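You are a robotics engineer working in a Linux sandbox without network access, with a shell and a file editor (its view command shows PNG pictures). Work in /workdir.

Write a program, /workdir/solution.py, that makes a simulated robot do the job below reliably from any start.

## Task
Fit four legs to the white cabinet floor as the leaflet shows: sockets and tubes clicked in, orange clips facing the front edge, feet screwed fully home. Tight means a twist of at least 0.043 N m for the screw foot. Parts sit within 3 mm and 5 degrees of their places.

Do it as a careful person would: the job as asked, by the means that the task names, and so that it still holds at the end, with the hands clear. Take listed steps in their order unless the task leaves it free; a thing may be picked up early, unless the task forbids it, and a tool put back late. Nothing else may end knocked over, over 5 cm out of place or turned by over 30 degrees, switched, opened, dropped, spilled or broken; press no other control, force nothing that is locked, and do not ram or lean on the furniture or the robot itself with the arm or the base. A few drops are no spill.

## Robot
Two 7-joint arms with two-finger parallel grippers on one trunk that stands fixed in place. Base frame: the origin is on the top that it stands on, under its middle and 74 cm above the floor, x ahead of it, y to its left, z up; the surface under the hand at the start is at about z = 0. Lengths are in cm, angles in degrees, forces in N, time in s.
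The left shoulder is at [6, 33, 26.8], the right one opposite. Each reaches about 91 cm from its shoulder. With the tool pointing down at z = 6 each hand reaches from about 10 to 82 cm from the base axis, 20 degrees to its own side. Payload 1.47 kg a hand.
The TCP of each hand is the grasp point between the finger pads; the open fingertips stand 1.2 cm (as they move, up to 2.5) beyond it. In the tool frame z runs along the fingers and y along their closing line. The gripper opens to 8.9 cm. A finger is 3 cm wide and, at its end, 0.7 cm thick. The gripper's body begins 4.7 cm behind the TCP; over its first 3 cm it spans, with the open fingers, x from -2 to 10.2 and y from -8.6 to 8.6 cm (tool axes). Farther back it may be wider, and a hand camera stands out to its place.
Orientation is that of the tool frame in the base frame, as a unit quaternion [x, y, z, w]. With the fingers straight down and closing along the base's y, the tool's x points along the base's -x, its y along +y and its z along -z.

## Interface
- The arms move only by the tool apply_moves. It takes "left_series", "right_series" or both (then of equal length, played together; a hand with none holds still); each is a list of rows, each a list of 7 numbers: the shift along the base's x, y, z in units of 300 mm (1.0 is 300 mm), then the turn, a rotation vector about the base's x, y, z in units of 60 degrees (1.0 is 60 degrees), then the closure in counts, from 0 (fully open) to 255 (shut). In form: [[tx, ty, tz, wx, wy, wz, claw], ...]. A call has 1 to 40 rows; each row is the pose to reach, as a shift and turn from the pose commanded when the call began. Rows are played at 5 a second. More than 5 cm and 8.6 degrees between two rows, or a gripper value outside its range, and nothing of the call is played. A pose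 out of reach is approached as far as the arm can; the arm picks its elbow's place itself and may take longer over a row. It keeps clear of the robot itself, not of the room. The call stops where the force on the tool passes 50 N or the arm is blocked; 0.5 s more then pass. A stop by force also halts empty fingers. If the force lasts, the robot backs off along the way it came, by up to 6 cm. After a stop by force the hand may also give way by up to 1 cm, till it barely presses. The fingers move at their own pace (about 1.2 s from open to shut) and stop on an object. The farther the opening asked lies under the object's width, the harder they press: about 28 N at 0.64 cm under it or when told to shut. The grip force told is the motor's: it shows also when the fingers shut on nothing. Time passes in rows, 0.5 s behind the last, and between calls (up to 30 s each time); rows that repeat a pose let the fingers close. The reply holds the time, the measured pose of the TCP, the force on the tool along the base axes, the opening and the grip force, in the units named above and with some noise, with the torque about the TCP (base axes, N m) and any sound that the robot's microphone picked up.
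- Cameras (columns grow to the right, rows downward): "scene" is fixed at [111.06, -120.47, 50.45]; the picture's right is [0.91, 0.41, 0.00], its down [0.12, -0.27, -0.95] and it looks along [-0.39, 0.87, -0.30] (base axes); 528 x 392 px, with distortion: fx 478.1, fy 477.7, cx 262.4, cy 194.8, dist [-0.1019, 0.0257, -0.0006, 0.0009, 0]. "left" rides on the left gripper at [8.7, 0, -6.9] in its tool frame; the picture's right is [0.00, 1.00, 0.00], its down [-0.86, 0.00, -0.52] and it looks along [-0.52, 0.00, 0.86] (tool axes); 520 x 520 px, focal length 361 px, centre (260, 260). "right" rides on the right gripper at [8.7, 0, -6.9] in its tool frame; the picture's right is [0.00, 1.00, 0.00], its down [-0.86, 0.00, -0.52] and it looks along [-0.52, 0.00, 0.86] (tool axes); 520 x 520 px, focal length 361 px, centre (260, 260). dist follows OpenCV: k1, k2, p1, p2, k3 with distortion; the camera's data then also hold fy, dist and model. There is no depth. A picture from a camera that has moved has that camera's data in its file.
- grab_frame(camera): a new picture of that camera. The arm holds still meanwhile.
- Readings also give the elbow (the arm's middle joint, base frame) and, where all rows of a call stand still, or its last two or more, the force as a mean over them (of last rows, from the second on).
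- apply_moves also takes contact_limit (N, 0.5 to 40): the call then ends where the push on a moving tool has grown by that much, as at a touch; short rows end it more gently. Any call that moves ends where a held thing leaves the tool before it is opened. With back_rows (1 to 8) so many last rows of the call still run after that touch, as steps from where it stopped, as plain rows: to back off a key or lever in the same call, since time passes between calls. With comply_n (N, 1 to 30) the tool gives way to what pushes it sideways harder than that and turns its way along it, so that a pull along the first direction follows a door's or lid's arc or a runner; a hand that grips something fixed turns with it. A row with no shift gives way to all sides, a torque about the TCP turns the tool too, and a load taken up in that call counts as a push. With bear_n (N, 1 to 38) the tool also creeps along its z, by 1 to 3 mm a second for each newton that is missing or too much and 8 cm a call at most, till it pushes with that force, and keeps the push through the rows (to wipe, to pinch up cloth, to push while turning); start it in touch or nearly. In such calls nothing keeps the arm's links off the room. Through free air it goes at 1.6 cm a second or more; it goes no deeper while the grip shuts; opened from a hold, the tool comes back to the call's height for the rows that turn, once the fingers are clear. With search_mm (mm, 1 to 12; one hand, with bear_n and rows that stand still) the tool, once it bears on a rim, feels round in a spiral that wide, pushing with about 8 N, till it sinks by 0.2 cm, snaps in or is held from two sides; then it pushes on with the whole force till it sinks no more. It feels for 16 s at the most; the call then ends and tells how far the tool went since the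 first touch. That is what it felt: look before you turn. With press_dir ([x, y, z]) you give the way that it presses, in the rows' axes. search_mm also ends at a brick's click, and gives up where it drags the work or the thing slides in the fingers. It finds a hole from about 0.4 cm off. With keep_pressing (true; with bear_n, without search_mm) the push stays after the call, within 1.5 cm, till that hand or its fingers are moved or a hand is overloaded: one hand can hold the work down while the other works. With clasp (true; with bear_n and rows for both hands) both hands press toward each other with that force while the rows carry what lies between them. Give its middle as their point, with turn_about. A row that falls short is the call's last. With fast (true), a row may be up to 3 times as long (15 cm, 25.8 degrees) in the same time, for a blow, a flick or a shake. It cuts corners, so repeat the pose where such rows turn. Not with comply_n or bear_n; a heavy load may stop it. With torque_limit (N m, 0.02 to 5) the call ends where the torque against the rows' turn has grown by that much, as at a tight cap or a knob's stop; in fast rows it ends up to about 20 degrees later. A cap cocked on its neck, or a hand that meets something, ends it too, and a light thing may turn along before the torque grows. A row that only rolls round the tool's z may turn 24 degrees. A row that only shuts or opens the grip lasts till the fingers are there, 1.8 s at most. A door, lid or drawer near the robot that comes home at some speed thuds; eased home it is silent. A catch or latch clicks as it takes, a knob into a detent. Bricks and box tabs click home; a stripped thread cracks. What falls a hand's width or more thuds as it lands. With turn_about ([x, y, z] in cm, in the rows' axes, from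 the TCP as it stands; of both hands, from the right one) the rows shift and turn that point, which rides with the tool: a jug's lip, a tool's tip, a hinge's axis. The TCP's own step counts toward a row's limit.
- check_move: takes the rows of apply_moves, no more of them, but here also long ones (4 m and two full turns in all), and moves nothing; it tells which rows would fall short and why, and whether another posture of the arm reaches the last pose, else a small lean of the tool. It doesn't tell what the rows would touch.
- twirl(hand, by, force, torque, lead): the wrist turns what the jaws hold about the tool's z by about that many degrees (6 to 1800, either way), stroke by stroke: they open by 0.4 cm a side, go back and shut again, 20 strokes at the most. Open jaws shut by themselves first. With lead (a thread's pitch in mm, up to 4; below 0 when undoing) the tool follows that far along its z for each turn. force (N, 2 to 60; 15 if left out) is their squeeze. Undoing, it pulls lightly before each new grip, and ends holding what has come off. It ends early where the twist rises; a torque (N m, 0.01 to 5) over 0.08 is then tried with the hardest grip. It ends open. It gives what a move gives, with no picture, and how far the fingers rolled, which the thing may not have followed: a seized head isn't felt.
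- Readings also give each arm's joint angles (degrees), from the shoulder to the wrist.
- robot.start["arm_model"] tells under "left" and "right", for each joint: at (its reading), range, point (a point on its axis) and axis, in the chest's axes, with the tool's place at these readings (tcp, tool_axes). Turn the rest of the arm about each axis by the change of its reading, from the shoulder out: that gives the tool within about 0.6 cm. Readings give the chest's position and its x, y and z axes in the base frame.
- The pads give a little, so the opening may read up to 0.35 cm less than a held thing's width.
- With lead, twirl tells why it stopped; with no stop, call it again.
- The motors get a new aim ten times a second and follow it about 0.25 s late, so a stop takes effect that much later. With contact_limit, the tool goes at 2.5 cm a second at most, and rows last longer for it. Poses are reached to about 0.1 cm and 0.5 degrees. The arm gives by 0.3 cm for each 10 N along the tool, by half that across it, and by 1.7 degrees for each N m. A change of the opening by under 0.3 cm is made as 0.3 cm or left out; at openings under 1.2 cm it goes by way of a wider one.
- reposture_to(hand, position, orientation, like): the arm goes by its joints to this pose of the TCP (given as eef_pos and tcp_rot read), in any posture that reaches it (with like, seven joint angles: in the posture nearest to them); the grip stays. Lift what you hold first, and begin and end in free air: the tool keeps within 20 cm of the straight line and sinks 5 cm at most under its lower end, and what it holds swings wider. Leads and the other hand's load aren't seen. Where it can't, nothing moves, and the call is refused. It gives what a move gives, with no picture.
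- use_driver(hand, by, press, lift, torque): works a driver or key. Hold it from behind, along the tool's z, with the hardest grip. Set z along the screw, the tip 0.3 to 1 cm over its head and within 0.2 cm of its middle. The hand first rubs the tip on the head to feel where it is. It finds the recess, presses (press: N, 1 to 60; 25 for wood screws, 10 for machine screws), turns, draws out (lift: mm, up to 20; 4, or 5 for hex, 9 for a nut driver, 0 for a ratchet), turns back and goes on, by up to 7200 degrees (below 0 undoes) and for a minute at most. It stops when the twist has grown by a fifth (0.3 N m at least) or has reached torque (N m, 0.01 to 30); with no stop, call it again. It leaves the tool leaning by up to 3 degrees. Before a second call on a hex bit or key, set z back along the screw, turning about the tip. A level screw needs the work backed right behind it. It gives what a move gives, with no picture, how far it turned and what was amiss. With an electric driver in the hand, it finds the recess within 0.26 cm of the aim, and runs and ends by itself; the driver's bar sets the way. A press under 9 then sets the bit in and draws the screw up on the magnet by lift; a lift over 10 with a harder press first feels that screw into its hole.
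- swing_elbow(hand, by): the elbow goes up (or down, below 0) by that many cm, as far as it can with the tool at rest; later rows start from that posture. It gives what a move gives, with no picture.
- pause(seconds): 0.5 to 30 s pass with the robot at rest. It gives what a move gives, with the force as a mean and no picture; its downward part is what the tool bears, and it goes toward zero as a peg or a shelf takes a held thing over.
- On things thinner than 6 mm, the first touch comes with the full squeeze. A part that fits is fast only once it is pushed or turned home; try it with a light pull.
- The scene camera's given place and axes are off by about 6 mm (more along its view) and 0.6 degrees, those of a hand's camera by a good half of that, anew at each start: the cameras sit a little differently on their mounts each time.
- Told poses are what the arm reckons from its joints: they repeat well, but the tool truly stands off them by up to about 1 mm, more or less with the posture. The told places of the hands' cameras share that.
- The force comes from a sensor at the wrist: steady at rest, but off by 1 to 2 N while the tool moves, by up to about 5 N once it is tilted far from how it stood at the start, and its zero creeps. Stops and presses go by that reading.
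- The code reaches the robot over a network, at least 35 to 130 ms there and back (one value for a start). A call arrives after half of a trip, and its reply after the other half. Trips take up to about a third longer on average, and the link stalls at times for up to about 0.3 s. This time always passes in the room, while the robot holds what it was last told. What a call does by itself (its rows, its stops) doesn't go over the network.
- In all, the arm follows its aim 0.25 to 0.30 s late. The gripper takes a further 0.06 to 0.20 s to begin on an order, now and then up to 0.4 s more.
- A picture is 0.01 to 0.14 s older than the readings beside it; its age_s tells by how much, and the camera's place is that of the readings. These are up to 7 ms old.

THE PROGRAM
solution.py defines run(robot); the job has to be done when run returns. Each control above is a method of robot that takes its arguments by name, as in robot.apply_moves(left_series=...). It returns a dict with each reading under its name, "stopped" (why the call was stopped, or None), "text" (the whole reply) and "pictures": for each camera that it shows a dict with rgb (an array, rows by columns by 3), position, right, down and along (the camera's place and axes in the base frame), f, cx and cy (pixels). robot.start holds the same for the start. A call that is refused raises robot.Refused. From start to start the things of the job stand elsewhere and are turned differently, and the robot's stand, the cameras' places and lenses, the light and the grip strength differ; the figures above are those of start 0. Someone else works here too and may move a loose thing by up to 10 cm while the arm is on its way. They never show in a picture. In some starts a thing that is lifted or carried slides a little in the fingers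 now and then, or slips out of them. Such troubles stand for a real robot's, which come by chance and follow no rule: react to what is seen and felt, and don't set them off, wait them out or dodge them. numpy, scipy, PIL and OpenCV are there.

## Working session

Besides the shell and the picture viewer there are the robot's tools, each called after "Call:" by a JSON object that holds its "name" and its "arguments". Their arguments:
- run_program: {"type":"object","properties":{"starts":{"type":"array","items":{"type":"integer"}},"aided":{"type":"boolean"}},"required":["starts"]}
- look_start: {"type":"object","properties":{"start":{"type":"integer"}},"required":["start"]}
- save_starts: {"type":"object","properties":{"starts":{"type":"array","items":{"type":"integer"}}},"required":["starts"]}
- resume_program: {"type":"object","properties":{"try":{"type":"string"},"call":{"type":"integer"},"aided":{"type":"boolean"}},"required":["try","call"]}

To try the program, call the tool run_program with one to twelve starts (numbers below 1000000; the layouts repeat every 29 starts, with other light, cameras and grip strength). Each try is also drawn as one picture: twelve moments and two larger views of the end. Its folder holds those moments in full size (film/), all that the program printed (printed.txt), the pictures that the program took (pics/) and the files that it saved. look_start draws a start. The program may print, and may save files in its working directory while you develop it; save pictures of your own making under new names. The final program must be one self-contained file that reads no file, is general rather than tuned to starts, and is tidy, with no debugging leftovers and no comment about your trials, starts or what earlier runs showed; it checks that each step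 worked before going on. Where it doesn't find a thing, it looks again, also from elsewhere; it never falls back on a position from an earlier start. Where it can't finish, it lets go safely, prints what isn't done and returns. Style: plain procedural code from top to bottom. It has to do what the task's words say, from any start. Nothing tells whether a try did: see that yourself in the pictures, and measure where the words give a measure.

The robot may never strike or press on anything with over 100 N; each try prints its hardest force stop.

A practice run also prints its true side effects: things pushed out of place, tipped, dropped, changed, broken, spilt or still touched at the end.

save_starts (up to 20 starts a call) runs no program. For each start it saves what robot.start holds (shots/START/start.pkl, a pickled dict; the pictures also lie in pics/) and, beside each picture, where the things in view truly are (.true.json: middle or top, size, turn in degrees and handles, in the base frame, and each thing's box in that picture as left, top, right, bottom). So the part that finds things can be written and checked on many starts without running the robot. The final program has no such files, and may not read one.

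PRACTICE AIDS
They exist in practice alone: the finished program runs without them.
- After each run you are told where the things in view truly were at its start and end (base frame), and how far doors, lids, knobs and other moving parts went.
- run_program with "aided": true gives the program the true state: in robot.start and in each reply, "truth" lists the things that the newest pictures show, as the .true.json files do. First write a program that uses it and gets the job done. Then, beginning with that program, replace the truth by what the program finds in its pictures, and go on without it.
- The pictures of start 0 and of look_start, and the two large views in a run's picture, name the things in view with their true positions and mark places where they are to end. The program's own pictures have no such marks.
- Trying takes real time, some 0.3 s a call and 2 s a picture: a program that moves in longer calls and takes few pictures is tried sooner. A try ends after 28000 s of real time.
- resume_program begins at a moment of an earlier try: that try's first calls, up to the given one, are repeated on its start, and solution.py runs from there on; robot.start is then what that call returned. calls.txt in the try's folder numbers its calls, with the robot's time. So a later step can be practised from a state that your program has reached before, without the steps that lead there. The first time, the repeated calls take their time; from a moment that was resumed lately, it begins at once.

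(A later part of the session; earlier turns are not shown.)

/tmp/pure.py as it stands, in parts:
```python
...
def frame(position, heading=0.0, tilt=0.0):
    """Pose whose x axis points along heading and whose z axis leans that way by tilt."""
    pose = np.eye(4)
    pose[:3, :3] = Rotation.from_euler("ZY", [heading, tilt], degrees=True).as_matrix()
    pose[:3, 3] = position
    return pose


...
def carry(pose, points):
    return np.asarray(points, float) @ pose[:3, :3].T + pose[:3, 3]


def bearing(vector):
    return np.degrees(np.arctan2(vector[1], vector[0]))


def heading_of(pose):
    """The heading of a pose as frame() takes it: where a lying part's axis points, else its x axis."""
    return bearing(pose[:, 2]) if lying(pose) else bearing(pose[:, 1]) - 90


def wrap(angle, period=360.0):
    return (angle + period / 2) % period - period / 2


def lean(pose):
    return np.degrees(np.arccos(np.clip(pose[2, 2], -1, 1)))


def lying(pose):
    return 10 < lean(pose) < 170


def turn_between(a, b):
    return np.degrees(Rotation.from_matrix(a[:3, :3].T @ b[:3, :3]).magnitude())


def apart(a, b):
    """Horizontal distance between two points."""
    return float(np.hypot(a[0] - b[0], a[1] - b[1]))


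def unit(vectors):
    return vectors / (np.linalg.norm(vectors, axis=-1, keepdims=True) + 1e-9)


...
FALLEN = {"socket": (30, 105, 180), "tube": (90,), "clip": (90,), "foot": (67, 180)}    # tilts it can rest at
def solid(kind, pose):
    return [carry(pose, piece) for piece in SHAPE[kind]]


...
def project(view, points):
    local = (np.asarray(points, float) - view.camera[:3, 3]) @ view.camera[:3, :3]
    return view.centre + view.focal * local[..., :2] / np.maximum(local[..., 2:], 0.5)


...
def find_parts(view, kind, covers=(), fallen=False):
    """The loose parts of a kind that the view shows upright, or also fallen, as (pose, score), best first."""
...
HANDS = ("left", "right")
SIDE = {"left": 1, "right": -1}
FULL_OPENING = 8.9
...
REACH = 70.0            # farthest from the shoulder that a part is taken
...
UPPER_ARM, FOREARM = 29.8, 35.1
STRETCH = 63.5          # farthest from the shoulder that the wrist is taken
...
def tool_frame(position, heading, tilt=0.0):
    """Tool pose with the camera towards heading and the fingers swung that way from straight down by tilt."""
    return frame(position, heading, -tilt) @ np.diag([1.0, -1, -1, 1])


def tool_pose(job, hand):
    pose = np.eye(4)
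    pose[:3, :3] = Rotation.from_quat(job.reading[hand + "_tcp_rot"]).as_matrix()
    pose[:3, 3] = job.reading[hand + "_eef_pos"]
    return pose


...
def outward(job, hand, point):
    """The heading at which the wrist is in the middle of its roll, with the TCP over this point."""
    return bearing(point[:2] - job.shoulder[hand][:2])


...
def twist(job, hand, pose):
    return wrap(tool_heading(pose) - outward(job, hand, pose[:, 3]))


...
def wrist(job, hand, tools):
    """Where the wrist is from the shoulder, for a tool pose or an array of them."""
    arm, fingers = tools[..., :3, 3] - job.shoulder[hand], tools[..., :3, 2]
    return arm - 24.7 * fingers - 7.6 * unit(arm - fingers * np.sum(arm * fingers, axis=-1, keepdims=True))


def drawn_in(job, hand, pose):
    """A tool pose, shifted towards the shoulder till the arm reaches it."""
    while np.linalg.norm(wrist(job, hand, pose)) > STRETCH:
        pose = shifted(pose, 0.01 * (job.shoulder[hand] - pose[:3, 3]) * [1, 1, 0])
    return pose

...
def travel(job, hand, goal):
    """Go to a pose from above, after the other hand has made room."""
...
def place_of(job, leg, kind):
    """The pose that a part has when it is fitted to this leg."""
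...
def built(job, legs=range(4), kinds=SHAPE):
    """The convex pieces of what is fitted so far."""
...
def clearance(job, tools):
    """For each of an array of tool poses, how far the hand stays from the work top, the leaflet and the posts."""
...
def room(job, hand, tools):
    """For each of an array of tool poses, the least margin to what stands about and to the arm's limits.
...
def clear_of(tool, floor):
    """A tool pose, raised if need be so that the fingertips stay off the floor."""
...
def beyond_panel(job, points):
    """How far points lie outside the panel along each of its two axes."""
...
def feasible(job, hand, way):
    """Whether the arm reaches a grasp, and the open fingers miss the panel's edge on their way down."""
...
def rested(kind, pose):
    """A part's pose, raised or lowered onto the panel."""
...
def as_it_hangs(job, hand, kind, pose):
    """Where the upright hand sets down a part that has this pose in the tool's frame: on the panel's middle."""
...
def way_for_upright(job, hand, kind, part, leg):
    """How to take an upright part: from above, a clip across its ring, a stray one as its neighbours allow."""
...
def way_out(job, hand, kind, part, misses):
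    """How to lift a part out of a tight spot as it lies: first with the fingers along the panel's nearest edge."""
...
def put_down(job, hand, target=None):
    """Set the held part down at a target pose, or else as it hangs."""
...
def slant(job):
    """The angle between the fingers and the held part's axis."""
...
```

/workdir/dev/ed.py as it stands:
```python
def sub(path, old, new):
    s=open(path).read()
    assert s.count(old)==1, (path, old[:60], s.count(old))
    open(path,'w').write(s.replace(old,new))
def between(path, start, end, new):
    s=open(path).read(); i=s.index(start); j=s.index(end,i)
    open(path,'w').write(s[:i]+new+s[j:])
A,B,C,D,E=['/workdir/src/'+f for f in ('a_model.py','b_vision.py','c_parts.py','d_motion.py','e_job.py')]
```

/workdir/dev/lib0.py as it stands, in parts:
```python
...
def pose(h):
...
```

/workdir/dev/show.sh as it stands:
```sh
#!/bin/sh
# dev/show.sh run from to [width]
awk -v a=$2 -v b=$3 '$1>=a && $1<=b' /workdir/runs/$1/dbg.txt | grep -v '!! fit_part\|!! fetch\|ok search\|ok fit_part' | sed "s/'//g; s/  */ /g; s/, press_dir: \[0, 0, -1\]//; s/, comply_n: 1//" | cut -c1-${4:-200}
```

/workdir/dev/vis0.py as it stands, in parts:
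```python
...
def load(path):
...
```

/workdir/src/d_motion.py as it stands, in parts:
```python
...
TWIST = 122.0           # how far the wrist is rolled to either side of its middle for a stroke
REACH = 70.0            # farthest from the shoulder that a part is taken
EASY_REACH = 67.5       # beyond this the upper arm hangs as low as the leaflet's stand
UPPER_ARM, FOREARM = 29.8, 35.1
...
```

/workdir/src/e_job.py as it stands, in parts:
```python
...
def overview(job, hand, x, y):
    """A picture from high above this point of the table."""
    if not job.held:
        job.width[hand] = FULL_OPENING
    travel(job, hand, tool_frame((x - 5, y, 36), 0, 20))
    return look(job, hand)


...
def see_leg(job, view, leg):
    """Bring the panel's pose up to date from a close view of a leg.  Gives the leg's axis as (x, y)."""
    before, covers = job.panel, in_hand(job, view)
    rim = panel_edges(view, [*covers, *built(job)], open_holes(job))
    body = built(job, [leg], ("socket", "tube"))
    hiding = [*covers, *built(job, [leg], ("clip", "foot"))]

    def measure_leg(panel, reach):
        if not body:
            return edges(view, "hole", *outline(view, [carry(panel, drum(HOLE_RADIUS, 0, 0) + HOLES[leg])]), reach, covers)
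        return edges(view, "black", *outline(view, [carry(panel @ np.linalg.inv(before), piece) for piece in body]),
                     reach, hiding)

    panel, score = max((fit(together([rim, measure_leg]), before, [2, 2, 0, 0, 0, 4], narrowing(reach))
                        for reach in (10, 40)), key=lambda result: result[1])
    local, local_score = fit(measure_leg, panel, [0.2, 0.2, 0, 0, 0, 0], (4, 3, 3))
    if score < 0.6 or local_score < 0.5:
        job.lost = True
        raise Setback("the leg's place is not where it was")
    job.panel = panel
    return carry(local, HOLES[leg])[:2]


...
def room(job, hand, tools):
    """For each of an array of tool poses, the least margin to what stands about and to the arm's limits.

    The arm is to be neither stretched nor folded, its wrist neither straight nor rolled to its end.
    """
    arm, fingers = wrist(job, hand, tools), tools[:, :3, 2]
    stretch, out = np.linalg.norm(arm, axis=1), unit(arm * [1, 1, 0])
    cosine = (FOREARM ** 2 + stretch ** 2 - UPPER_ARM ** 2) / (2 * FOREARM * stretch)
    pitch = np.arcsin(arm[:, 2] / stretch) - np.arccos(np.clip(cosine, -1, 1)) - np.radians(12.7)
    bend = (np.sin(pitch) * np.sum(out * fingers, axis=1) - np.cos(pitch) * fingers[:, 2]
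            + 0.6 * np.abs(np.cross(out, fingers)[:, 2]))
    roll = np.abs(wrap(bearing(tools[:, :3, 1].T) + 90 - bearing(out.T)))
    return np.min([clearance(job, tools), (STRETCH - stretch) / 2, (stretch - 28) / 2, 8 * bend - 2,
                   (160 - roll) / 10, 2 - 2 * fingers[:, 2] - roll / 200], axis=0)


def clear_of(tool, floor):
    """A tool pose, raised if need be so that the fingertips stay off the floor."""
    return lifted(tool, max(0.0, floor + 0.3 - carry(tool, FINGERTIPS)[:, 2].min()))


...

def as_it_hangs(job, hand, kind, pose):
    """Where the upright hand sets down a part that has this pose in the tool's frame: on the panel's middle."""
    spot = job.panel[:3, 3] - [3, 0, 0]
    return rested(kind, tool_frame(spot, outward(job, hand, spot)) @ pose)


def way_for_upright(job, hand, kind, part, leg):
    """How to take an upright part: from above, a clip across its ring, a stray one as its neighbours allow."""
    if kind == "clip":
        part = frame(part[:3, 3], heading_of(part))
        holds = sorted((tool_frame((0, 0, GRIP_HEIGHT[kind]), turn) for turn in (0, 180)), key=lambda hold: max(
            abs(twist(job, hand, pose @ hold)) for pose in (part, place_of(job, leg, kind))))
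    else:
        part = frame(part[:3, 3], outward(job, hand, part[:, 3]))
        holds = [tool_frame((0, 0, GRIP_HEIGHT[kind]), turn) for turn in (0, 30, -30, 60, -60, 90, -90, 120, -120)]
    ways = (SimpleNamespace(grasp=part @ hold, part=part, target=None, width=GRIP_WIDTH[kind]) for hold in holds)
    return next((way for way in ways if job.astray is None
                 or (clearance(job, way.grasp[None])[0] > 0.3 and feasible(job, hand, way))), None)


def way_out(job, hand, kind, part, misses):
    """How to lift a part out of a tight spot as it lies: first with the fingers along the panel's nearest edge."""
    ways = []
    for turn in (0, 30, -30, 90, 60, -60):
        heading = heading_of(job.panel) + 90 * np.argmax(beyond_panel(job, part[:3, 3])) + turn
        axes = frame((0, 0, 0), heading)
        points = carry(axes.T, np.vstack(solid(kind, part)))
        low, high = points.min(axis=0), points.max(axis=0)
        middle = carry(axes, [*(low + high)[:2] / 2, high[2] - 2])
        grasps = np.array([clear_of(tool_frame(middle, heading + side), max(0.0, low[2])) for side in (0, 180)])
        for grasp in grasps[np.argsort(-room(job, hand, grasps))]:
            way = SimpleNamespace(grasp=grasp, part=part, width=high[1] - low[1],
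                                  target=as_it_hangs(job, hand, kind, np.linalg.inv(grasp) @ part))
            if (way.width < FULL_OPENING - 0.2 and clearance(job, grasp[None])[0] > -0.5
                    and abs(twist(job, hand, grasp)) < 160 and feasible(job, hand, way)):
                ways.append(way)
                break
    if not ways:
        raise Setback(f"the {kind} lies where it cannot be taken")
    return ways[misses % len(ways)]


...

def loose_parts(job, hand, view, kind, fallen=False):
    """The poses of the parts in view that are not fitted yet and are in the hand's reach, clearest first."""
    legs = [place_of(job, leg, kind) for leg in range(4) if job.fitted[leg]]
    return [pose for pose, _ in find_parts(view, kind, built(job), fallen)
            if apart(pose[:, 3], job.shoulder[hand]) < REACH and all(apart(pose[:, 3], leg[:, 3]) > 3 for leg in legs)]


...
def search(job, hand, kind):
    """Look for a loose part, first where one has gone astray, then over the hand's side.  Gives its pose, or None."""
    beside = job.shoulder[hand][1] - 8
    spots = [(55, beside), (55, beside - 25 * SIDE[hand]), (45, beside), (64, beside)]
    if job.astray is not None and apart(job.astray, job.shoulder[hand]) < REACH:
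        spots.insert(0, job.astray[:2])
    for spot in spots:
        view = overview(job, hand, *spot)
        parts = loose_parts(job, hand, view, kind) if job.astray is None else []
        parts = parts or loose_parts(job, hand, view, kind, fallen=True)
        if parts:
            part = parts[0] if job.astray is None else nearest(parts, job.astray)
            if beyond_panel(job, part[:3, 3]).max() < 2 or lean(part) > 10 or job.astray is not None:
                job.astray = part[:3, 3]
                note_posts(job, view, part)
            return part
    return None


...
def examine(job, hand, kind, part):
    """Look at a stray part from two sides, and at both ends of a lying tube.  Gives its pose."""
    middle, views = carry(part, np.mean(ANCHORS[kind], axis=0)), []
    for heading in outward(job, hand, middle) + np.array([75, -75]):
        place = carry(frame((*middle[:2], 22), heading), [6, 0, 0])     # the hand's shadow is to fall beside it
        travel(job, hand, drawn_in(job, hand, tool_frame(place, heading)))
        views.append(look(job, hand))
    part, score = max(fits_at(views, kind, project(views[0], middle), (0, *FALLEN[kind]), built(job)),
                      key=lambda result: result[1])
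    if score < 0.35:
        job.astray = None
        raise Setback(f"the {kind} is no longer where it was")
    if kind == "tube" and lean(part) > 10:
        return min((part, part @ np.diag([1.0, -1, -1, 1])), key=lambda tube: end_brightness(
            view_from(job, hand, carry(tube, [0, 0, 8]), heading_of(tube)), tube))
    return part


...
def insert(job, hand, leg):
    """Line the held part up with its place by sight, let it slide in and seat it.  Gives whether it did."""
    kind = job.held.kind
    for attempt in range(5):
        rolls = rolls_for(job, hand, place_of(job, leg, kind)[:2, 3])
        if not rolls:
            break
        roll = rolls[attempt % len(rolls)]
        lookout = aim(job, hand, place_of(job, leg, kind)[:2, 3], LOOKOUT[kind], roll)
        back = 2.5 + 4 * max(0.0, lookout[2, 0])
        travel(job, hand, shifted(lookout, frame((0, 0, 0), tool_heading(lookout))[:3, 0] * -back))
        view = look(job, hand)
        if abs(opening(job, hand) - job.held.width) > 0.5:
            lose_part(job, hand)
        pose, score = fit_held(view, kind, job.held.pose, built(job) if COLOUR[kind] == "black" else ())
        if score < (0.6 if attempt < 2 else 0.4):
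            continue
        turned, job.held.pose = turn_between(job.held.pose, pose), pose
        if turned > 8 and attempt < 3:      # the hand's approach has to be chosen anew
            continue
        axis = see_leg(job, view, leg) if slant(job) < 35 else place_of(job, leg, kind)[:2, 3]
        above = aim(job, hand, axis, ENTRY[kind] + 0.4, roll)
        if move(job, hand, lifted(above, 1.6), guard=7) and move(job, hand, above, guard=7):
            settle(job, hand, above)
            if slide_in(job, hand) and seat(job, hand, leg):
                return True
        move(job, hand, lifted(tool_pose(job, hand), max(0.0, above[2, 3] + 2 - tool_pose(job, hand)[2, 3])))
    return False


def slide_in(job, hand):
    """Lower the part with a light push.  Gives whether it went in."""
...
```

View /workdir/pics/m1.png

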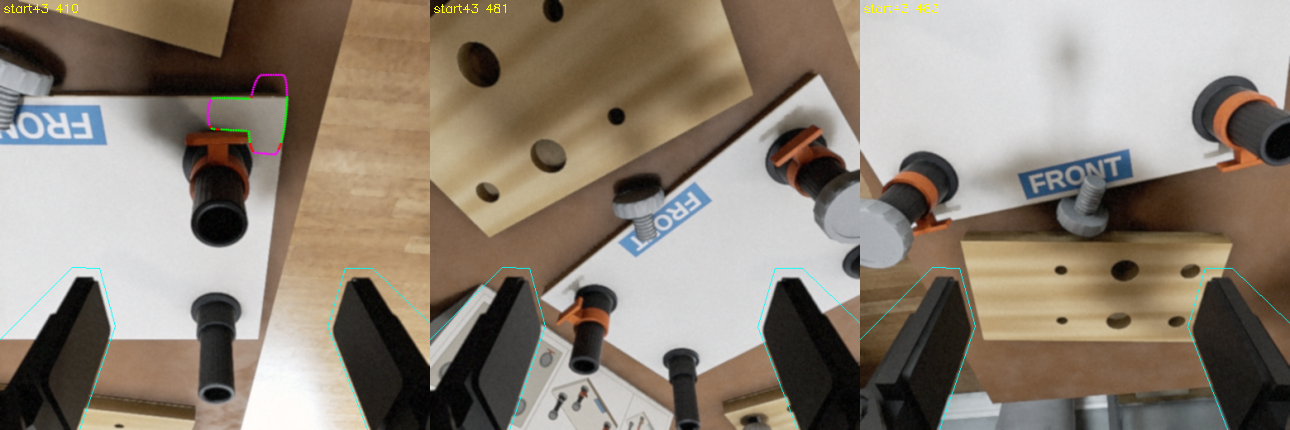

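```bash
cd /workdir; cat > /tmp/e.py <<'EOF'
exec(open('/workdir/dev/ed.py').read())
sub(E,"project(views[0], middle), (0, *FALLEN[kind]), built(job)),","project(views[0], middle), range(0, 181, 30), built(job)),")
sub(E,"key=lambda result: result[1])\n    if score < 0.35:","key=lambda result: result[1] - 0.05 * lying(result[0]))\n    if score < 0.35:")
# far reach
sub(D,'''REACH = 70.0            # farthest from the shoulder that a part is taken
''','''REACH = 70.0            # farthest from the shoulder that a part is taken by the upright hand
FAR_REACH = 79.0        # the same for a slanting hand
''')
sub(E,'''    legs = [place_of(job, leg, kind) for leg in range(4) if job.fitted[leg]]
    return [pose for pose, _ in find_parts(view, kind, built(job), fallen)
            if apart(pose[:, 3], job.shoulder[hand]) < REACH and all(apart(pose[:, 3], leg[:, 3]) > 3 for leg in legs)]
''','''    legs = [place_of(job, leg, kind) for leg in range(4) if job.fitted[leg]]
    return [pose for pose, _ in find_parts(view, kind, built(job), fallen)
            if in_reach(job, hand, pose[:, 3]) and all(apart(pose[:, 3], leg[:, 3]) > 3 for leg in legs)]
''')
sub(E,'def loose_parts(','''def in_reach(job, hand, point):
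    """Whether a part at this point is one for the hand: a far one is left to the nearer hand."""
    away = {other: apart(point, job.shoulder[other]) for other in HANDS}
    return away[hand] < REACH or away[hand] <= min(*away.values(), FAR_REACH)


def loose_parts(''')
sub(E,"if job.astray is not None and apart(job.astray, job.shoulder[hand]) < REACH:","if job.astray is not None and in_reach(job, hand, job.astray):")
sub(E,'''            if beyond_panel(job, part[:3, 3]).max() < 2 or lean(part) > 10 or job.astray is not None:''',
'''            awkward = beyond_panel(job, part[:3, 3]).max() < 2 or apart(part[:, 3], job.shoulder[hand]) > REACH
            if awkward or lean(part) > 10 or job.astray is not None:''')
sub(E,"travel(job, hand, tool_frame((x - 5, y, 36), 0, 20))","travel(job, hand, drawn_in(job, hand, tool_frame((x - 5, y, 36), 0, 20)))")
between(E,'def as_it_hangs(','def way_for_upright(','''def as_it_hangs(job, hand, kind, pose, tilt=0.0):
    """Where a hand at this tilt sets down a part that has this pose in the tool's frame: on the panel's middle."""
    spot = job.panel[:3, 3] - [3, 0, 0]
    return rested(kind, tool_frame(spot, outward(job, hand, spot), tilt) @ pose)


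''')
between(E,'def way_out(','    if not ways:','''def way_out(job, hand, kind, part, misses):
    """How to lift a part out of a tight or far spot as it lies: first with the fingers along the panel's edge."""
    edge = heading_of(job.panel) + 90 * np.argmax(beyond_panel(job, part[:3, 3]))
    holds = [(edge + turn, 0) for turn in (0, 30, -30, 90, 60, -60)]
    holds += [(outward(job, hand, part[:, 3]) + turn, 25) for turn in (0, 30, -30)]
    ways = []
    for heading, tilt in holds:
        axes = frame((0, 0, 0), heading)
        points = carry(axes.T, np.vstack(solid(kind, part)))
        low, high = points.min(axis=0), points.max(axis=0)
        middle = carry(axes, [*(low + high)[:2] / 2, high[2] - 2])
        grasps = np.array([clear_of(tool_frame(middle, heading + side, tilt), max(0.0, low[2])) for side in (0, 180)])
        grasps[:, :3, 3] -= (grasps[:, 2:3, 3] - middle[2]) * grasps[:, :3, 2] * [1, 1, 0]
        for grasp in grasps[np.argsort(-room(job, hand, grasps))]:
            way = SimpleNamespace(grasp=grasp, part=part, width=high[1] - low[1],
                                  target=as_it_hangs(job, hand, kind, np.linalg.inv(grasp) @ part, tilt))
            if (way.width < FULL_OPENING - 0.2 and clearance(job, grasp[None])[0] > -0.5
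                    and abs(twist(job, hand, grasp)) < 160 and feasible(job, hand, way)):
                ways.append(way)
                break
''')
# elbow
between(E,'    The arm is to be neither stretched','def clear_of(','''    The arm is to be neither stretched nor folded, its wrist neither straight nor rolled to its end,
    and its elbow high where it reaches in over the leaflet.
    """
    arm, fingers = wrist(job, hand, tools), tools[:, :3, 2]
    stretch, out = np.linalg.norm(arm, axis=1), unit(arm * [1, 1, 0])
    cosine = (FOREARM ** 2 + stretch ** 2 - UPPER_ARM ** 2) / (2 * FOREARM * stretch)
    forearm = np.arcsin(arm[:, 2] / stretch) - np.arccos(np.clip(cosine, -1, 1))
    elbow = arm[:, 2] - FOREARM * np.sin(forearm) + 60 * np.maximum(0, SIDE[hand] * out[:, 1] + 0.1)
    pitch = forearm - np.radians(12.7)
    bend = (np.sin(pitch) * np.sum(out * fingers, axis=1) - np.cos(pitch) * fingers[:, 2]
            + 0.6 * np.abs(np.cross(out, fingers)[:, 2]))
    roll = np.abs(wrap(bearing(tools[:, :3, 1].T) + 90 - bearing(out.T)))
    return np.min([clearance(job, tools), (STRETCH - stretch) / 2, (stretch - 28) / 2, (elbow - 11) / 2, 8 * bend - 2,
                   (160 - roll) / 10, 2 - 2 * fingers[:, 2] - roll / 200], axis=0)


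''')
# unrecognised held part
sub(E,'''    kind = job.held.kind
    for attempt in range(5):''','''    kind, recognised = job.held.kind, False
    for attempt in range(5):''')
sub(E,'''        turned, job.held.pose = turn_between(job.held.pose, pose), pose
''','''        turned, job.held.pose, recognised = turn_between(job.held.pose, pose), pose, True
''')
sub(E,'''tool_pose(job, hand)[2, 3])))
    return False
''','''tool_pose(job, hand)[2, 3])))
    if not recognised or slant(job) > 6:
        put_down(job, hand)
    return False
''')
EOF
python3 /tmp/e.py; dev/show.sh 030_start45 322 420 200 | grep "way\|examined\|stopped\|!! take" | head; python3 dev/pic.py 030_start45:334:clip 030_start45:338:clip | cut -c1-250
```

```text
 336 540.1 examined [66.75 7.7 1.48] -32 0 err [-1.29 0.59 -0.12] 149
 341 540.1 way_out left 0 H-84 t0 [67.8 6.97 3.58] width 6.0
 346 551.9 . l 5 {} [67.79, 6.95, 10.11] F [0.2, 0.0, -0.3] M [-0.02, 0.05, 0.01] o 0.0 q7 -61.2 stopped in row 3 (left hand): the held thing left the tool; the commanded pose is now the measured one 
 346 553.0 !! take the part slipped out of the fingers
 361 577.8 examined [69.63 9.2 0.67] -82 0 err [-0.18 1.34 -0.03] 180
 364 577.8 way_out left 0 H6 t0 [69.73 8.45 2.8 ] width 5.6
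 367 584.7 . l 11 {contact_limit: 7} [69.74, 8.43, 3.89] F [0.5, 0.3, 0.9] M [-0.05, 0.1, 0.01] o 7.72 q7 20.8 stopped in row 11 (left hand): the force on the tool changed by as much as was asked; the
 369 592.1 !! take the fingers did not close on the clip
 384 617.6 examined [69.62 9.16 0.74] -82 0 err [-0.18 1.3 0.04] 180
 387 617.6 way_out left 0 H6 t0 [69.73 8.41 2.84] width 5.6
030_start45:334:clip [(array([66.73,  7.64,  1.38]), 0, np.float64(0.72))] [(array([ 65.26, -26.09,   5.7 ]), 0), (array([68.04,  7.1 ,  1.6 ]), 149)]
030_start45:338:clip [(array([66.84,  8.  ,  1.21]), 0, np.float64(0.45))] [(array([ 65.26, -26.09,   5.7 ]), 0), (array([68.04,  7.1 ,  1.6 ]), 149)]
```

View /workdir/pics/m1.png

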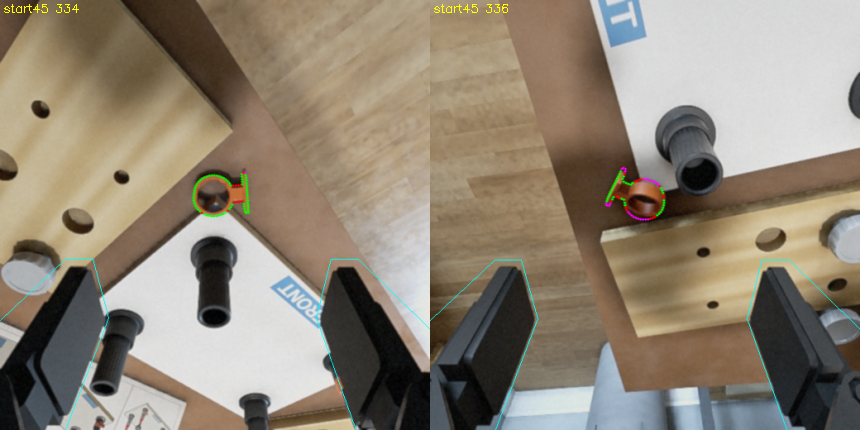

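```bash
cd /workdir; sed -i 's/    if not recognised or slant(job) > 6:/    if not recognised:/' src/e_job.py; (echo "SEED=100; DROPS={'socket':(1,4),'tube':(1,4),'foot':(1,4),'clip':(1,)}"; cat dev/drop.py) > /tmp/x.py; dev/build.sh /tmp/x.py
```

```text
1547 solution.py
```

Call:
{"name": "run_program", "arguments": {"starts": [16,18,24,33,41,56], "aided": true}}

```text
start 16: the program ran to its end; ended at 1749 s after 1027 calls; force stops 0; side effects: none; picture: runs/031_start16/film.png
truly, at the start (base frame, cm): cabinet floor panel middle [56.0, -13.3, 0.9], turned 96.0 degrees; toe kick clip middle [65.3, -53.4, 2.9], turned 159.0 degrees; toe kick clip middle [68.5, 19.7, 2.9], turned 6.0 degrees; leg socket middle [56.2, -55.4, 3.2], turned 69.0 degrees; leg tube middle [49.2, -52.8, 4.7], turned 69.0 degrees; screw foot middle [42.0, -50.1, 2.9], turned 69.0 degrees; leg socket middle [61.1, 15.3, 3.2], turned 96.0 degrees; leg tube middle [53.7, 14.5, 4.7], turned 96.0 degrees; screw foot middle [46.0, 13.8, 2.9], turned 96.0 degrees; leg socket middle [59.3, -47.2, 3.2], turned 69.0 degrees; leg tube middle [52.3, -44.5, 4.7], turned 69.0 degrees; screw foot middle [45.1, -41.8, 2.9], turned 69.0 degrees; leg socket middle [60.3, 24.0, 3.2], turned 96.0 degrees; leg tube middle [52.8, 23.3, 4.7], turned 96.0 degrees; screw foot middle [45.0, 27.8, 2.5], turned -107.0 degrees; teal crew t-shirt middle [22.8, -56.3, 4.4], its own corners (two of the hem, then the upper outer ends) [[32.2, -55.5, 0.3], [21.8, -58.2, 0.2], [30.9, -43.4, 1.2], [29.7, -62.2, 0.1]], the middle of its top edge [11.8, -53.1, 0.4], 12% lying open
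truly, at the end (base frame, cm): cabinet floor panel middle [55.1, -13.2, 0.9], turned 95.0 degrees; toe kick clip middle [65.7, -26.3, 5.8], turned -76.0 degrees; toe kick clip middle [62.9, 1.7, 5.7], turned 96.0 degrees; leg socket middle [64.9, -26.4, 2.9], turned -148.0 degrees; leg tube middle [48.0, -28.0, 6.6], turned -151.0 degrees; screw foot middle [52.0, -13.1, 4.3], turned 119.0 degrees; leg socket middle [45.3, -0.1, 2.8], turned -176.0 degrees; leg tube middle [62.2, 1.6, 6.6], turned -145.0 degrees; screw foot middle [62.2, 1.6, 9.8], turned 99.0 degrees; leg socket middle [48.0, -28.0, 2.8], turned 91.0 degrees; leg tube middle [65.0, -26.4, 6.6], turned 29.0 degrees; screw foot middle [52.7, -19.1, 3.7], turned 8.0 degrees; leg socket middle [62.2, 1.5, 2.8], turned 75.0 degrees; leg tube middle [45.3, -0.1, 6.6], turned 65.0 degrees; screw foot middle [45.3, -0.1, 9.8], turned 170.0 degrees; left leg board middle [54.0, -49.9, 1.1], turned 69.0 degrees
Setback: the part slipped out of the fingers.
Setback: a finger met something beside the socket.
Setback: the part slipped out of the fingers.
Setback: the socket is no longer where it was.
Setback: the part slipped out of the fingers.
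Setback: the part slipped out of the fingers.
Setback: the part slipped out of the fingers.
Setback: the part slipped out of the fingers.
Setback: the part slipped out of the fingers.
Setback: the clip lies where it cannot be taken.
Setback: the part slipped out of the fingers.
Setback: the part slipped out of the fingers.
Setback: the leg's place is not where it was.
Setback: the leg's place is not where it was.
Setback: the leg's place is not where it was.
Setback: the leg's place is not where it was.
Setback: the leg's place is not where it was.
Setback: the leg's place is not where it was.
Setback: the leg's place is not where it was.
Stopped: a step failed eight times over.
Leg 1 (front): not done: foot set in, foot screwed home, clip seen to face the front.
Leg 2 (front): not done: clip seen to face the front.
Leg 3 (back): not done: foot set in, foot screwed home.
Leg 4 (back): done.

start 18: the program ran to its end; ended at 1422 s after 852 calls; force stops 0; side effects: none; picture: runs/031_start18/film.png
truly, at the start (base frame, cm): cabinet floor panel middle [52.8, -6.8, 0.9], turned 89.0 degrees; toe kick clip middle [69.2, -40.1, 2.9], turned -176.0 degrees; toe kick clip middle [69.1, 27.8, 2.9], turned 11.0 degrees; leg socket middle [61.8, -45.8, 3.2], turned 94.0 degrees; leg tube middle [54.3, -46.4, 4.7], turned 94.0 degrees; screw foot middle [46.7, -47.0, 2.9], turned 94.0 degrees; leg socket middle [62.1, 22.7, 3.2], turned 101.0 degrees; leg tube middle [54.7, 21.3, 4.7], turned 101.0 degrees; screw foot middle [47.2, 19.9, 2.9], turned 101.0 degrees; leg socket middle [61.1, -37.0, 3.2], turned 94.0 degrees; leg tube middle [53.7, -37.6, 4.7], turned 94.0 degrees; screw foot middle [39.1, -32.3, 2.5], turned 122.0 degrees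; leg socket middle [60.4, 31.4, 3.2], turned 101.0 degrees; leg tube middle [53.1, 30.0, 4.7], turned 101.0 degrees; screw foot middle [45.5, 28.5, 2.9], turned 101.0 degrees; leg leaflet middle [20.1, -3.0, 13.3], turned 97.0 degrees
truly, at the end (base frame, cm): cabinet floor panel middle [52.1, -6.7, 0.9], turned 89.0 degrees; toe kick clip middle [61.1, -20.8, 5.7], turned 90.0 degrees; toe kick clip middle [61.6, 7.2, 5.7], turned 90.0 degrees; leg socket middle [60.3, -20.9, 2.8], turned 160.0 degrees; leg tube middle [60.3, -20.9, 6.6], turned 117.0 degrees; screw foot middle [46.7, -47.0, 2.9], turned 94.0 degrees; leg socket middle [60.9, 7.1, 2.8], turned 172.0 degrees; leg tube middle [60.8, 7.1, 6.6], turned -165.0 degrees; screw foot middle [60.8, 7.1, 9.8], turned 99.0 degrees; leg socket middle [43.3, -20.5, 2.8], turned 118.0 degrees; leg tube middle [43.3, -20.5, 6.6], turned 119.0 degrees; screw foot middle [39.1, -32.3, 2.5], turned 122.0 degrees; leg socket middle [43.9, 7.5, 2.8], turned 70.0 degrees; leg tube middle [43.9, 7.5, 6.6], turned 71.0 degrees; screw foot middle [33.1, 28.1, 2.5], turned 60.0 degrees; teal crew t-shirt middle [22.8, -51.3, 4.4], its own corners (two of the hem, then the upper outer ends) [[32.2, -50.5, 0.3], [21.8, -53.2, 0.2], [30.9, -38.4, 1.2], [29.7, -57.2, 0.1]], the middle of its top edge [11.8, -48.1, 0.4], 12% lying open
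Setback: the part slipped out of the fingers.
Setback: the fingers did not close on the socket.
Setback: the fingers did not close on the socket.
Setback: the part slipped out of the fingers.
Setback: the part slipped out of the fingers.
Setback: the part slipped out of the fingers.
Setback: the part slipped out of the fingers.
Setback: the part slipped out of the fingers.
Setback: the foot lies where it cannot be taken.
Setback: the foot lies where it cannot be taken.
Setback: the foot lies where it cannot be taken.
Setback: the foot lies where it cannot be taken.
Setback: the foot lies where it cannot be taken.
Setback: the foot lies where it cannot be taken.
Setback: the foot lies where it cannot be taken.
Setback: the foot lies where it cannot be taken.
Stopped: a step failed eight times over.
Leg 1 (front): not done: foot set in, foot screwed home, clip seen to face the front.
Leg 2 (front): not done: clip seen to face the front.
Leg 3 (back): not done: foot set in, foot screwed home.
Leg 4 (back): not done: foot set in, foot screwed home.

start 24: the program ran to its end; ended at 2349 s after 1417 calls; force stops 0; side effects: none; picture: runs/031_start24/film.png
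truly, at the start (base frame, cm): cabinet floor panel middle [53.5, -8.9, 0.9], turned 84.0 degrees; toe kick clip middle [66.2, -41.0, 2.9], turned 178.0 degrees; toe kick clip middle [65.5, 22.1, 2.9], turned 1.0 degrees; leg socket middle [58.2, -45.8, 3.2], turned 88.0 degrees; leg tube middle [50.7, -45.5, 4.7], turned 88.0 degrees; screw foot middle [41.1, -50.7, 2.5], turned -163.0 degrees; leg socket middle [57.8, 18.3, 3.2], turned 91.0 degrees; leg tube middle [50.3, 18.2, 4.7], turned 91.0 degrees; screw foot middle [42.6, 18.1, 2.9], turned 91.0 degrees; leg socket middle [58.5, -37.0, 3.2], turned 88.0 degrees; leg tube middle [51.0, -36.7, 4.7], turned 88.0 degrees; screw foot middle [43.3, -36.5, 2.9], turned 88.0 degrees; leg socket middle [57.6, 27.1, 3.2], turned 91.0 degrees; leg tube middle [50.1, 27.0, 4.7], turned 91.0 degrees; screw foot middle [39.1, 33.1, 2.5], turned -170.0 degrees; leg leaflet middle [21.1, -5.1, 13.3], turned 95.0 degrees
truly, at the end (base frame, cm): cabinet floor panel middle [52.7, -8.8, 0.9], turned 84.0 degrees; toe kick clip middle [60.6, -23.6, 5.7], turned -96.0 degrees; toe kick clip middle [63.4, 4.2, 5.7], turned 85.0 degrees; leg socket middle [59.7, -23.6, 2.8], turned 103.0 degrees; leg tube middle [42.9, -21.8, 6.6], turned 172.0 degrees; screw foot middle [45.9, 5.9, 9.9], turned -85.0 degrees; leg socket middle [45.8, 6.0, 2.9], turned 88.0 degrees; leg tube middle [45.8, 5.9, 6.7], turned 73.0 degrees; screw foot middle [62.6, 4.3, 9.8], turned 90.0 degrees; leg socket middle [42.8, -21.8, 2.8], turned 114.0 degrees; leg tube middle [59.8, -23.6, 6.6], turned 107.0 degrees; screw foot middle [42.9, -21.8, 9.8], turned -137.0 degrees; leg socket middle [62.6, 4.3, 2.8], turned 71.0 degrees; leg tube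 middle [62.6, 4.3, 6.6], turned -100.0 degrees; screw foot middle [59.8, -23.6, 9.8], turned -158.0 degrees; teal crew t-shirt middle [22.8, -51.3, 4.4], its own corners (two of the hem, then the upper outer ends) [[32.2, -50.5, 0.3], [21.8, -53.2, 0.2], [30.9, -38.4, 1.2], [29.7, -57.2, 0.1]], the middle of its top edge [11.8, -48.1, 0.4], 12% lying open
Setback: the part slipped out of the fingers.
Setback: the part slipped out of the fingers.
Setback: the socket is no longer where it was.
Setback: the part slipped out of the fingers.
Setback: the part slipped out of the fingers.
Setback: the tube is no longer where it was.
Setback: the fingers did not close on the clip.
Setback: the part slipped out of the fingers.
Setback: the fingers did not close on the clip.
Setback: the part slipped out of the fingers.
Setback: the foot would not go in.
Setback: the part slipped out of the fingers.
Setback: the foot is no longer where it was.
Setback: the foot is no longer where it was.
Setback: no loose foot was found.
Setback: no loose foot was found.
Setback: no loose foot was found.
Setback: no loose foot was found.
Setback: no loose foot was found.
Setback: no loose foot was found.
Setback: no loose foot was found.
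Leg 1 (front): done.
Leg 2 (front): done.
Leg 3 (back): done.
Leg 4 (back): done.

start 33: the program ran to its end; ended at 2065 s after 1200 calls; force stops 0; side effects: none; picture: runs/031_start33/film.png
truly, at the start (base frame, cm): cabinet floor panel middle [53.2, -7.0, 0.9], turned 98.0 degrees; toe kick clip middle [67.3, -44.2, 2.9], turned 174.0 degrees; toe kick clip middle [67.8, 26.9, 2.9], turned 2.0 degrees; leg socket middle [59.1, -48.5, 3.2], turned 84.0 degrees; leg tube middle [51.6, -47.7, 4.7], turned 84.0 degrees; screw foot middle [43.9, -46.9, 2.9], turned 84.0 degrees; leg socket middle [60.2, 22.9, 3.2], turned 92.0 degrees; leg tube middle [52.7, 22.7, 4.7], turned 92.0 degrees; screw foot middle [45.0, 22.4, 2.9], turned 92.0 degrees; leg socket middle [60.0, -39.7, 3.2], turned 84.0 degrees; leg tube middle [52.5, -39.0, 4.7], turned 84.0 degrees; screw foot middle [39.7, -37.8, 2.5], turned -100.0 degrees; leg socket middle [59.8, 31.7, 3.2], turned 92.0 degrees; leg tube middle [52.4, 31.5, 4.7], turned 92.0 degrees; screw foot middle [39.6, 31.8, 2.5], turned 48.0 degrees; leg leaflet middle [23.3, -6.1, 13.3], turned 91.0 degrees
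truly, at the end (base frame, cm): cabinet floor panel middle [52.4, -6.9, 0.9], turned 98.0 degrees; toe kick clip middle [63.5, -19.5, 5.7], turned 99.0 degrees; toe kick clip middle [59.7, 8.2, 5.7], turned 98.0 degrees; leg socket middle [45.9, -21.9, 2.8], turned 117.0 degrees; leg tube middle [45.9, -21.9, 6.6], turned 102.0 degrees; screw foot middle [45.9, -21.8, 9.8], turned -138.0 degrees; leg socket middle [42.1, 5.8, 2.8], turned 66.0 degrees; leg tube middle [42.1, 5.8, 6.6], turned 105.0 degrees; screw foot middle [42.1, 5.8, 9.8], turned -109.0 degrees; leg socket middle [62.7, -19.6, 2.8], turned 107.0 degrees; leg tube middle [62.7, -19.6, 6.6], turned 104.0 degrees; screw foot middle [62.7, -19.6, 9.8], turned -72.0 degrees; leg socket middle [58.9, 8.1, 2.8], turned 69.0 degrees; leg tube middle [59.0, 8.1, 6.6], turned 76.0 degrees; screw foot middle [59.0, 8.1, 9.8], turned 29.0 degrees; teal crew t-shirt middle [22.8, -51.3, 4.4], its own corners (two of the hem, then the upper outer ends) [[32.2, -50.5, 0.3], [21.8, -53.2, 0.2], [30.9, -38.4, 1.2], [29.7, -57.2, 0.1]], the middle of its top edge [11.8, -48.1, 0.4], 12% lying open
Setback: the part slipped out of the fingers.
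Setback: the part slipped out of the fingers.
Setback: the part slipped out of the fingers.
Setback: the tube is no longer where it was.
Setback: the tube is no longer where it was.
Setback: the tube is no longer where it was.
Setback: the fingers did not close on the tube.
Setback: the tube is no longer where it was.
Setback: a finger met something beside the tube.
Setback: the part slipped out of the fingers.
Setback: a finger met something beside the tube.
Setback: a finger met something beside the tube.
Setback: the part slipped out of the fingers.
Setback: the part slipped out of the fingers.
Setback: the foot is no longer where it was.
Setback: the part slipped out of the fingers.
Leg 1 (front): done.
Leg 2 (front): done.
Leg 3 (back): done.
Leg 4 (back): done.

start 41: the program ran to its end; ended at 1917 s after 1098 calls; force stops 0; side effects: none; picture: runs/031_start41/film.png
truly, at the start (base frame, cm): cabinet floor panel middle [51.4, -13.0, 0.9], turned 92.0 degrees; toe kick clip middle [69.2, -45.7, 2.9], turned -171.0 degrees; toe kick clip middle [71.0, 20.3, 2.9], turned 1.0 degrees; leg socket middle [62.3, -52.0, 3.2], turned 99.0 degrees; leg tube middle [54.9, -53.2, 4.7], turned 99.0 degrees; screw foot middle [42.0, -53.3, 2.5], turned 19.0 degrees; leg socket middle [63.3, 16.5, 3.2], turned 91.0 degrees; leg tube middle [55.8, 16.4, 4.7], turned 91.0 degrees; screw foot middle [43.3, 13.3, 2.5], turned 146.0 degrees; leg socket middle [60.9, -43.3, 3.2], turned 99.0 degrees; leg tube middle [53.5, -44.5, 4.7], turned 99.0 degrees; screw foot middle [45.9, -45.8, 2.9], turned 99.0 degrees; leg socket middle [63.2, 25.3, 3.2], turned 91.0 degrees; leg tube middle [55.7, 25.2, 4.7], turned 91.0 degrees; screw foot middle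 [48.0, 25.1, 2.9], turned 91.0 degrees; leg leaflet middle [22.2, -3.8, 13.3], turned 89.0 degrees
truly, at the end (base frame, cm): cabinet floor panel middle [50.8, -12.9, 0.9], turned 91.0 degrees; toe kick clip middle [60.3, -26.7, 5.7], turned 91.0 degrees; toe kick clip middle [59.7, 1.3, 5.7], turned 90.0 degrees; leg socket middle [59.6, -26.7, 2.8], turned 49.0 degrees; leg tube middle [42.6, -27.0, 6.6], turned 156.0 degrees; screw foot middle [59.6, -26.7, 9.8], turned 56.0 degrees; leg socket middle [59.0, 1.3, 2.8], turned 12.0 degrees; leg tube middle [42.0, 0.9, 6.6], turned 66.0 degrees; screw foot middle [59.0, 1.3, 9.8], turned 141.0 degrees; leg socket middle [42.6, -27.0, 2.8], turned 118.0 degrees; leg tube middle [59.6, -26.7, 6.6], turned 118.0 degrees; screw foot middle [42.6, -27.0, 9.8], turned -18.0 degrees; leg socket middle [42.0, 0.9, 2.8], turned 57.0 degrees; leg tube middle [59.0, 1.3, 6.6], turned -166.0 degrees; screw foot middle [42.0, 0.9, 9.8], turned 163.0 degrees; teal crew t-shirt middle [22.7, -56.3, 4.3], its own corners (two of the hem, then the upper outer ends) [[32.2, -55.4, 0.4], [21.7, -58.2, 0.2], [30.4, -43.0, 1.2], [29.7, -62.2, 0.1]], the middle of its top edge [11.8, -53.1, 0.4], 12% lying open
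Setback: the part slipped out of the fingers.
Setback: the part slipped out of the fingers.
Setback: the part slipped out of the fingers.
Setback: the part slipped out of the fingers.
Setback: the part slipped out of the fingers.
Setback: the part slipped out of the fingers.
Setback: a finger met something beside the foot.
Setback: a finger met something beside the foot.
Setback: the part slipped out of the fingers.
Leg 1 (front): done.
Leg 2 (front): done.
Leg 3 (back): done.
Leg 4 (back): done.

start 56: the program ran to its end; ended at 1975 s after 1180 calls; force stops 0; side effects: none; picture: runs/031_start56/film.png
truly, at the start (base frame, cm): cabinet floor panel middle [51.0, -7.6, 0.9], turned 89.0 degrees; toe kick clip middle [64.6, -41.4, 2.9], turned -172.0 degrees; toe kick clip middle [69.4, 25.6, 2.9], turned -8.0 degrees; leg socket middle [57.6, -47.5, 3.2], turned 98.0 degrees; leg tube middle [50.2, -48.5, 4.7], turned 98.0 degrees; screw foot middle [42.5, -49.6, 2.9], turned 98.0 degrees; leg socket middle [61.1, 23.1, 3.2], turned 82.0 degrees; leg tube middle [53.7, 24.1, 4.7], turned 82.0 degrees; screw foot middle [40.6, 24.1, 2.5], turned -75.0 degrees; leg socket middle [56.4, -38.8, 3.2], turned 98.0 degrees; leg tube middle [49.0, -39.8, 4.7], turned 98.0 degrees; screw foot middle [41.3, -40.9, 2.9], turned 98.0 degrees; leg socket middle [62.4, 31.8, 3.2], turned 82.0 degrees; leg tube middle [54.9, 32.9, 4.7], turned 82.0 degrees; screw foot middle [47.3, 33.9, 2.9], turned 82.0 degrees; leg leaflet middle [23.8, -2.5, 13.3], turned 88.0 degrees
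truly, at the end (base frame, cm): cabinet floor panel middle [50.4, -7.5, 0.9], turned 89.0 degrees; toe kick clip middle [59.3, -21.7, 5.7], turned 90.0 degrees; toe kick clip middle [59.9, 6.4, 5.7], turned 88.0 degrees; leg socket middle [58.6, -21.6, 2.8], turned 29.0 degrees; leg tube middle [41.6, -21.3, 6.6], turned 139.0 degrees; screw foot middle [41.6, -21.3, 9.8], turned 79.0 degrees; leg socket middle [59.1, 6.4, 2.8], turned 65.0 degrees; leg tube middle [59.1, 6.4, 6.6], turned 66.0 degrees; screw foot middle [42.1, 6.7, 9.8], turned -28.0 degrees; leg socket middle [41.6, -21.3, 2.8], turned 123.0 degrees; leg tube middle [58.6, -21.6, 6.6], turned 116.0 degrees; screw foot middle [58.6, -21.6, 9.8], turned 126.0 degrees; leg socket middle [42.1, 6.7, 2.8], turned -144.0 degrees; leg tube middle [42.1, 6.7, 6.6], turned 111.0 degrees; screw foot middle [59.1, 6.4, 9.8], turned 48.0 degrees; left leg board middle [53.0, -43.7, 1.1], turned 98.0 degrees
Setback: the part slipped out of the fingers.
Setback: the part slipped out of the fingers.
Setback: the socket is no longer where it was.
Setback: the socket is no longer where it was.
Setback: the socket is no longer where it was.
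Setback: the part slipped out of the fingers.
Setback: the part slipped out of the fingers.
Setback: the part slipped out of the fingers.
Setback: a finger met something beside the tube.
Setback: the part slipped out of the fingers.
Setback: the part slipped out of the fingers.
Setback: the tube lies where it cannot be taken.
Setback: the fingers did not close on the clip.
Setback: the part slipped out of the fingers.
Setback: the part slipped out of the fingers.
Setback: the part slipped out of the fingers.
Setback: the foot did not stay in its place.
Leg 1 (front): done.
Leg 2 (front): done.
Leg 3 (back): done.
Leg 4 (back): done.
```

```bash
cd /workdir; cat > dev/hist.py <<'EOF'
import pickle,sys,glob,numpy as np
for d in sorted(sum((glob.glob(f'/workdir/runs/{a}*') for a in sys.argv[1:]),[])):
    try: L=pickle.load(open(d+'/log.pkl','rb'))
    except Exception: continue
    last={}
    for e in L:
        for t in e['truth']:
            if t['name']=='leg socket' and 2.7<t['centre'][2]<3.05:
                k=(round(t['centre'][0]/8),round(t['centre'][1]/8)); v=(t['centre'][2],t.get('tilt',0))
                if last.get(k,(2.8,0))!=v: print(d[-11:],e['n'],e['tag'],t['centre'],t.get('tilt'))
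                last[k]=v
EOF
python3 dev/hist.py 022 025 028 029 030 031 | head -50
```

```text
022_start14 378 g screw_home view_leg [67.8, 6.7, 2.8] 1
022_start14 442 g screw_home view_leg [67.8, 6.7, 2.8] 0
022_start18 463 g screw_home view_leg [60.4, -21.0, 2.8] 1
022_start20 471 g screw_home view_leg [61.6, -19.8, 2.8] 1
022_start20 586 g screw_home view_leg [61.6, -19.8, 2.8] 0
025_start31 70 persist locate_panel overview [45.2, -3.4, 2.8] 1
025_start31 124 g search overview [45.0, -3.3, 2.8] 0
025_start33 137 g search overview [42.4, 5.8, 2.9] 1
025_start33 188 g search overview [42.2, 5.8, 2.9] 0
025_start33 492 g screw_home view_leg [42.3, 5.8, 2.8] 0
025_start34 458 g screw_home view_leg [65.8, -22.5, 2.8] 1
025_start35 471 g screw_home view_leg [57.3, -18.9, 2.8] 1
025_start35 531 g screw_home view_leg [40.3, -18.6, 2.8] 1
025_start42 456 g screw_home view_leg [61.5, -20.5, 2.8] 1
025_start42 517 g screw_home view_leg [44.5, -19.4, 2.8] 1
028_start43 338 insert g insert [40.9, -12.3, 2.8] 1
028_start50 409 see_foot view_leg view_from [60.4, 7.3, 2.9] 1
029_start44 114 g search overview [44.2, 7.0, 2.9] 2
029_start44 165 g search overview [43.9, 7.0, 2.8] 1
029_start44 608 see_foot view_leg view_from [43.9, 7.0, 2.8] 0
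029_start47 312 insert g insert [60.3, -21.0, 2.8] 1
029_start47 322 insert g insert [60.3, -21.0, 2.9] 1
029_start47 419 insert g insert [60.2, -21.1, 2.9] 0
029_start47 427 face_clip view_leg view_from [60.2, -21.1, 2.9] 2
030_start44 699 g retake view_from [44.1, -20.9, 2.9] 1
030_start44 745 see_foot view_leg view_from [44.1, -20.9, 2.8] 0
031_start16 950 g search overview [64.9, -26.4, 2.9] 2
031_start24 942 see_foot view_leg view_from [45.8, 6.0, 2.9] 2
031_start33 1143 g retake view_from [45.9, -21.9, 2.9] 1
031_start33 1187 see_foot view_leg view_from [45.9, -21.9, 2.8] 0
031_start41 135 g search overview [42.9, -27.2, 2.9] 0
031_start41 486 g retake view_from [42.6, -27.1, 2.9] 1
031_start41 496 g search overview [42.5, -27.1, 2.8] 0
031_start41 628 g retake view_from [41.9, 0.9, 2.8] 1
031_start41 713 g retake view_from [41.9, 0.9, 2.9] 1
031_start41 880 see_foot view_leg view_from [42.0, 0.9, 2.8] 0
```

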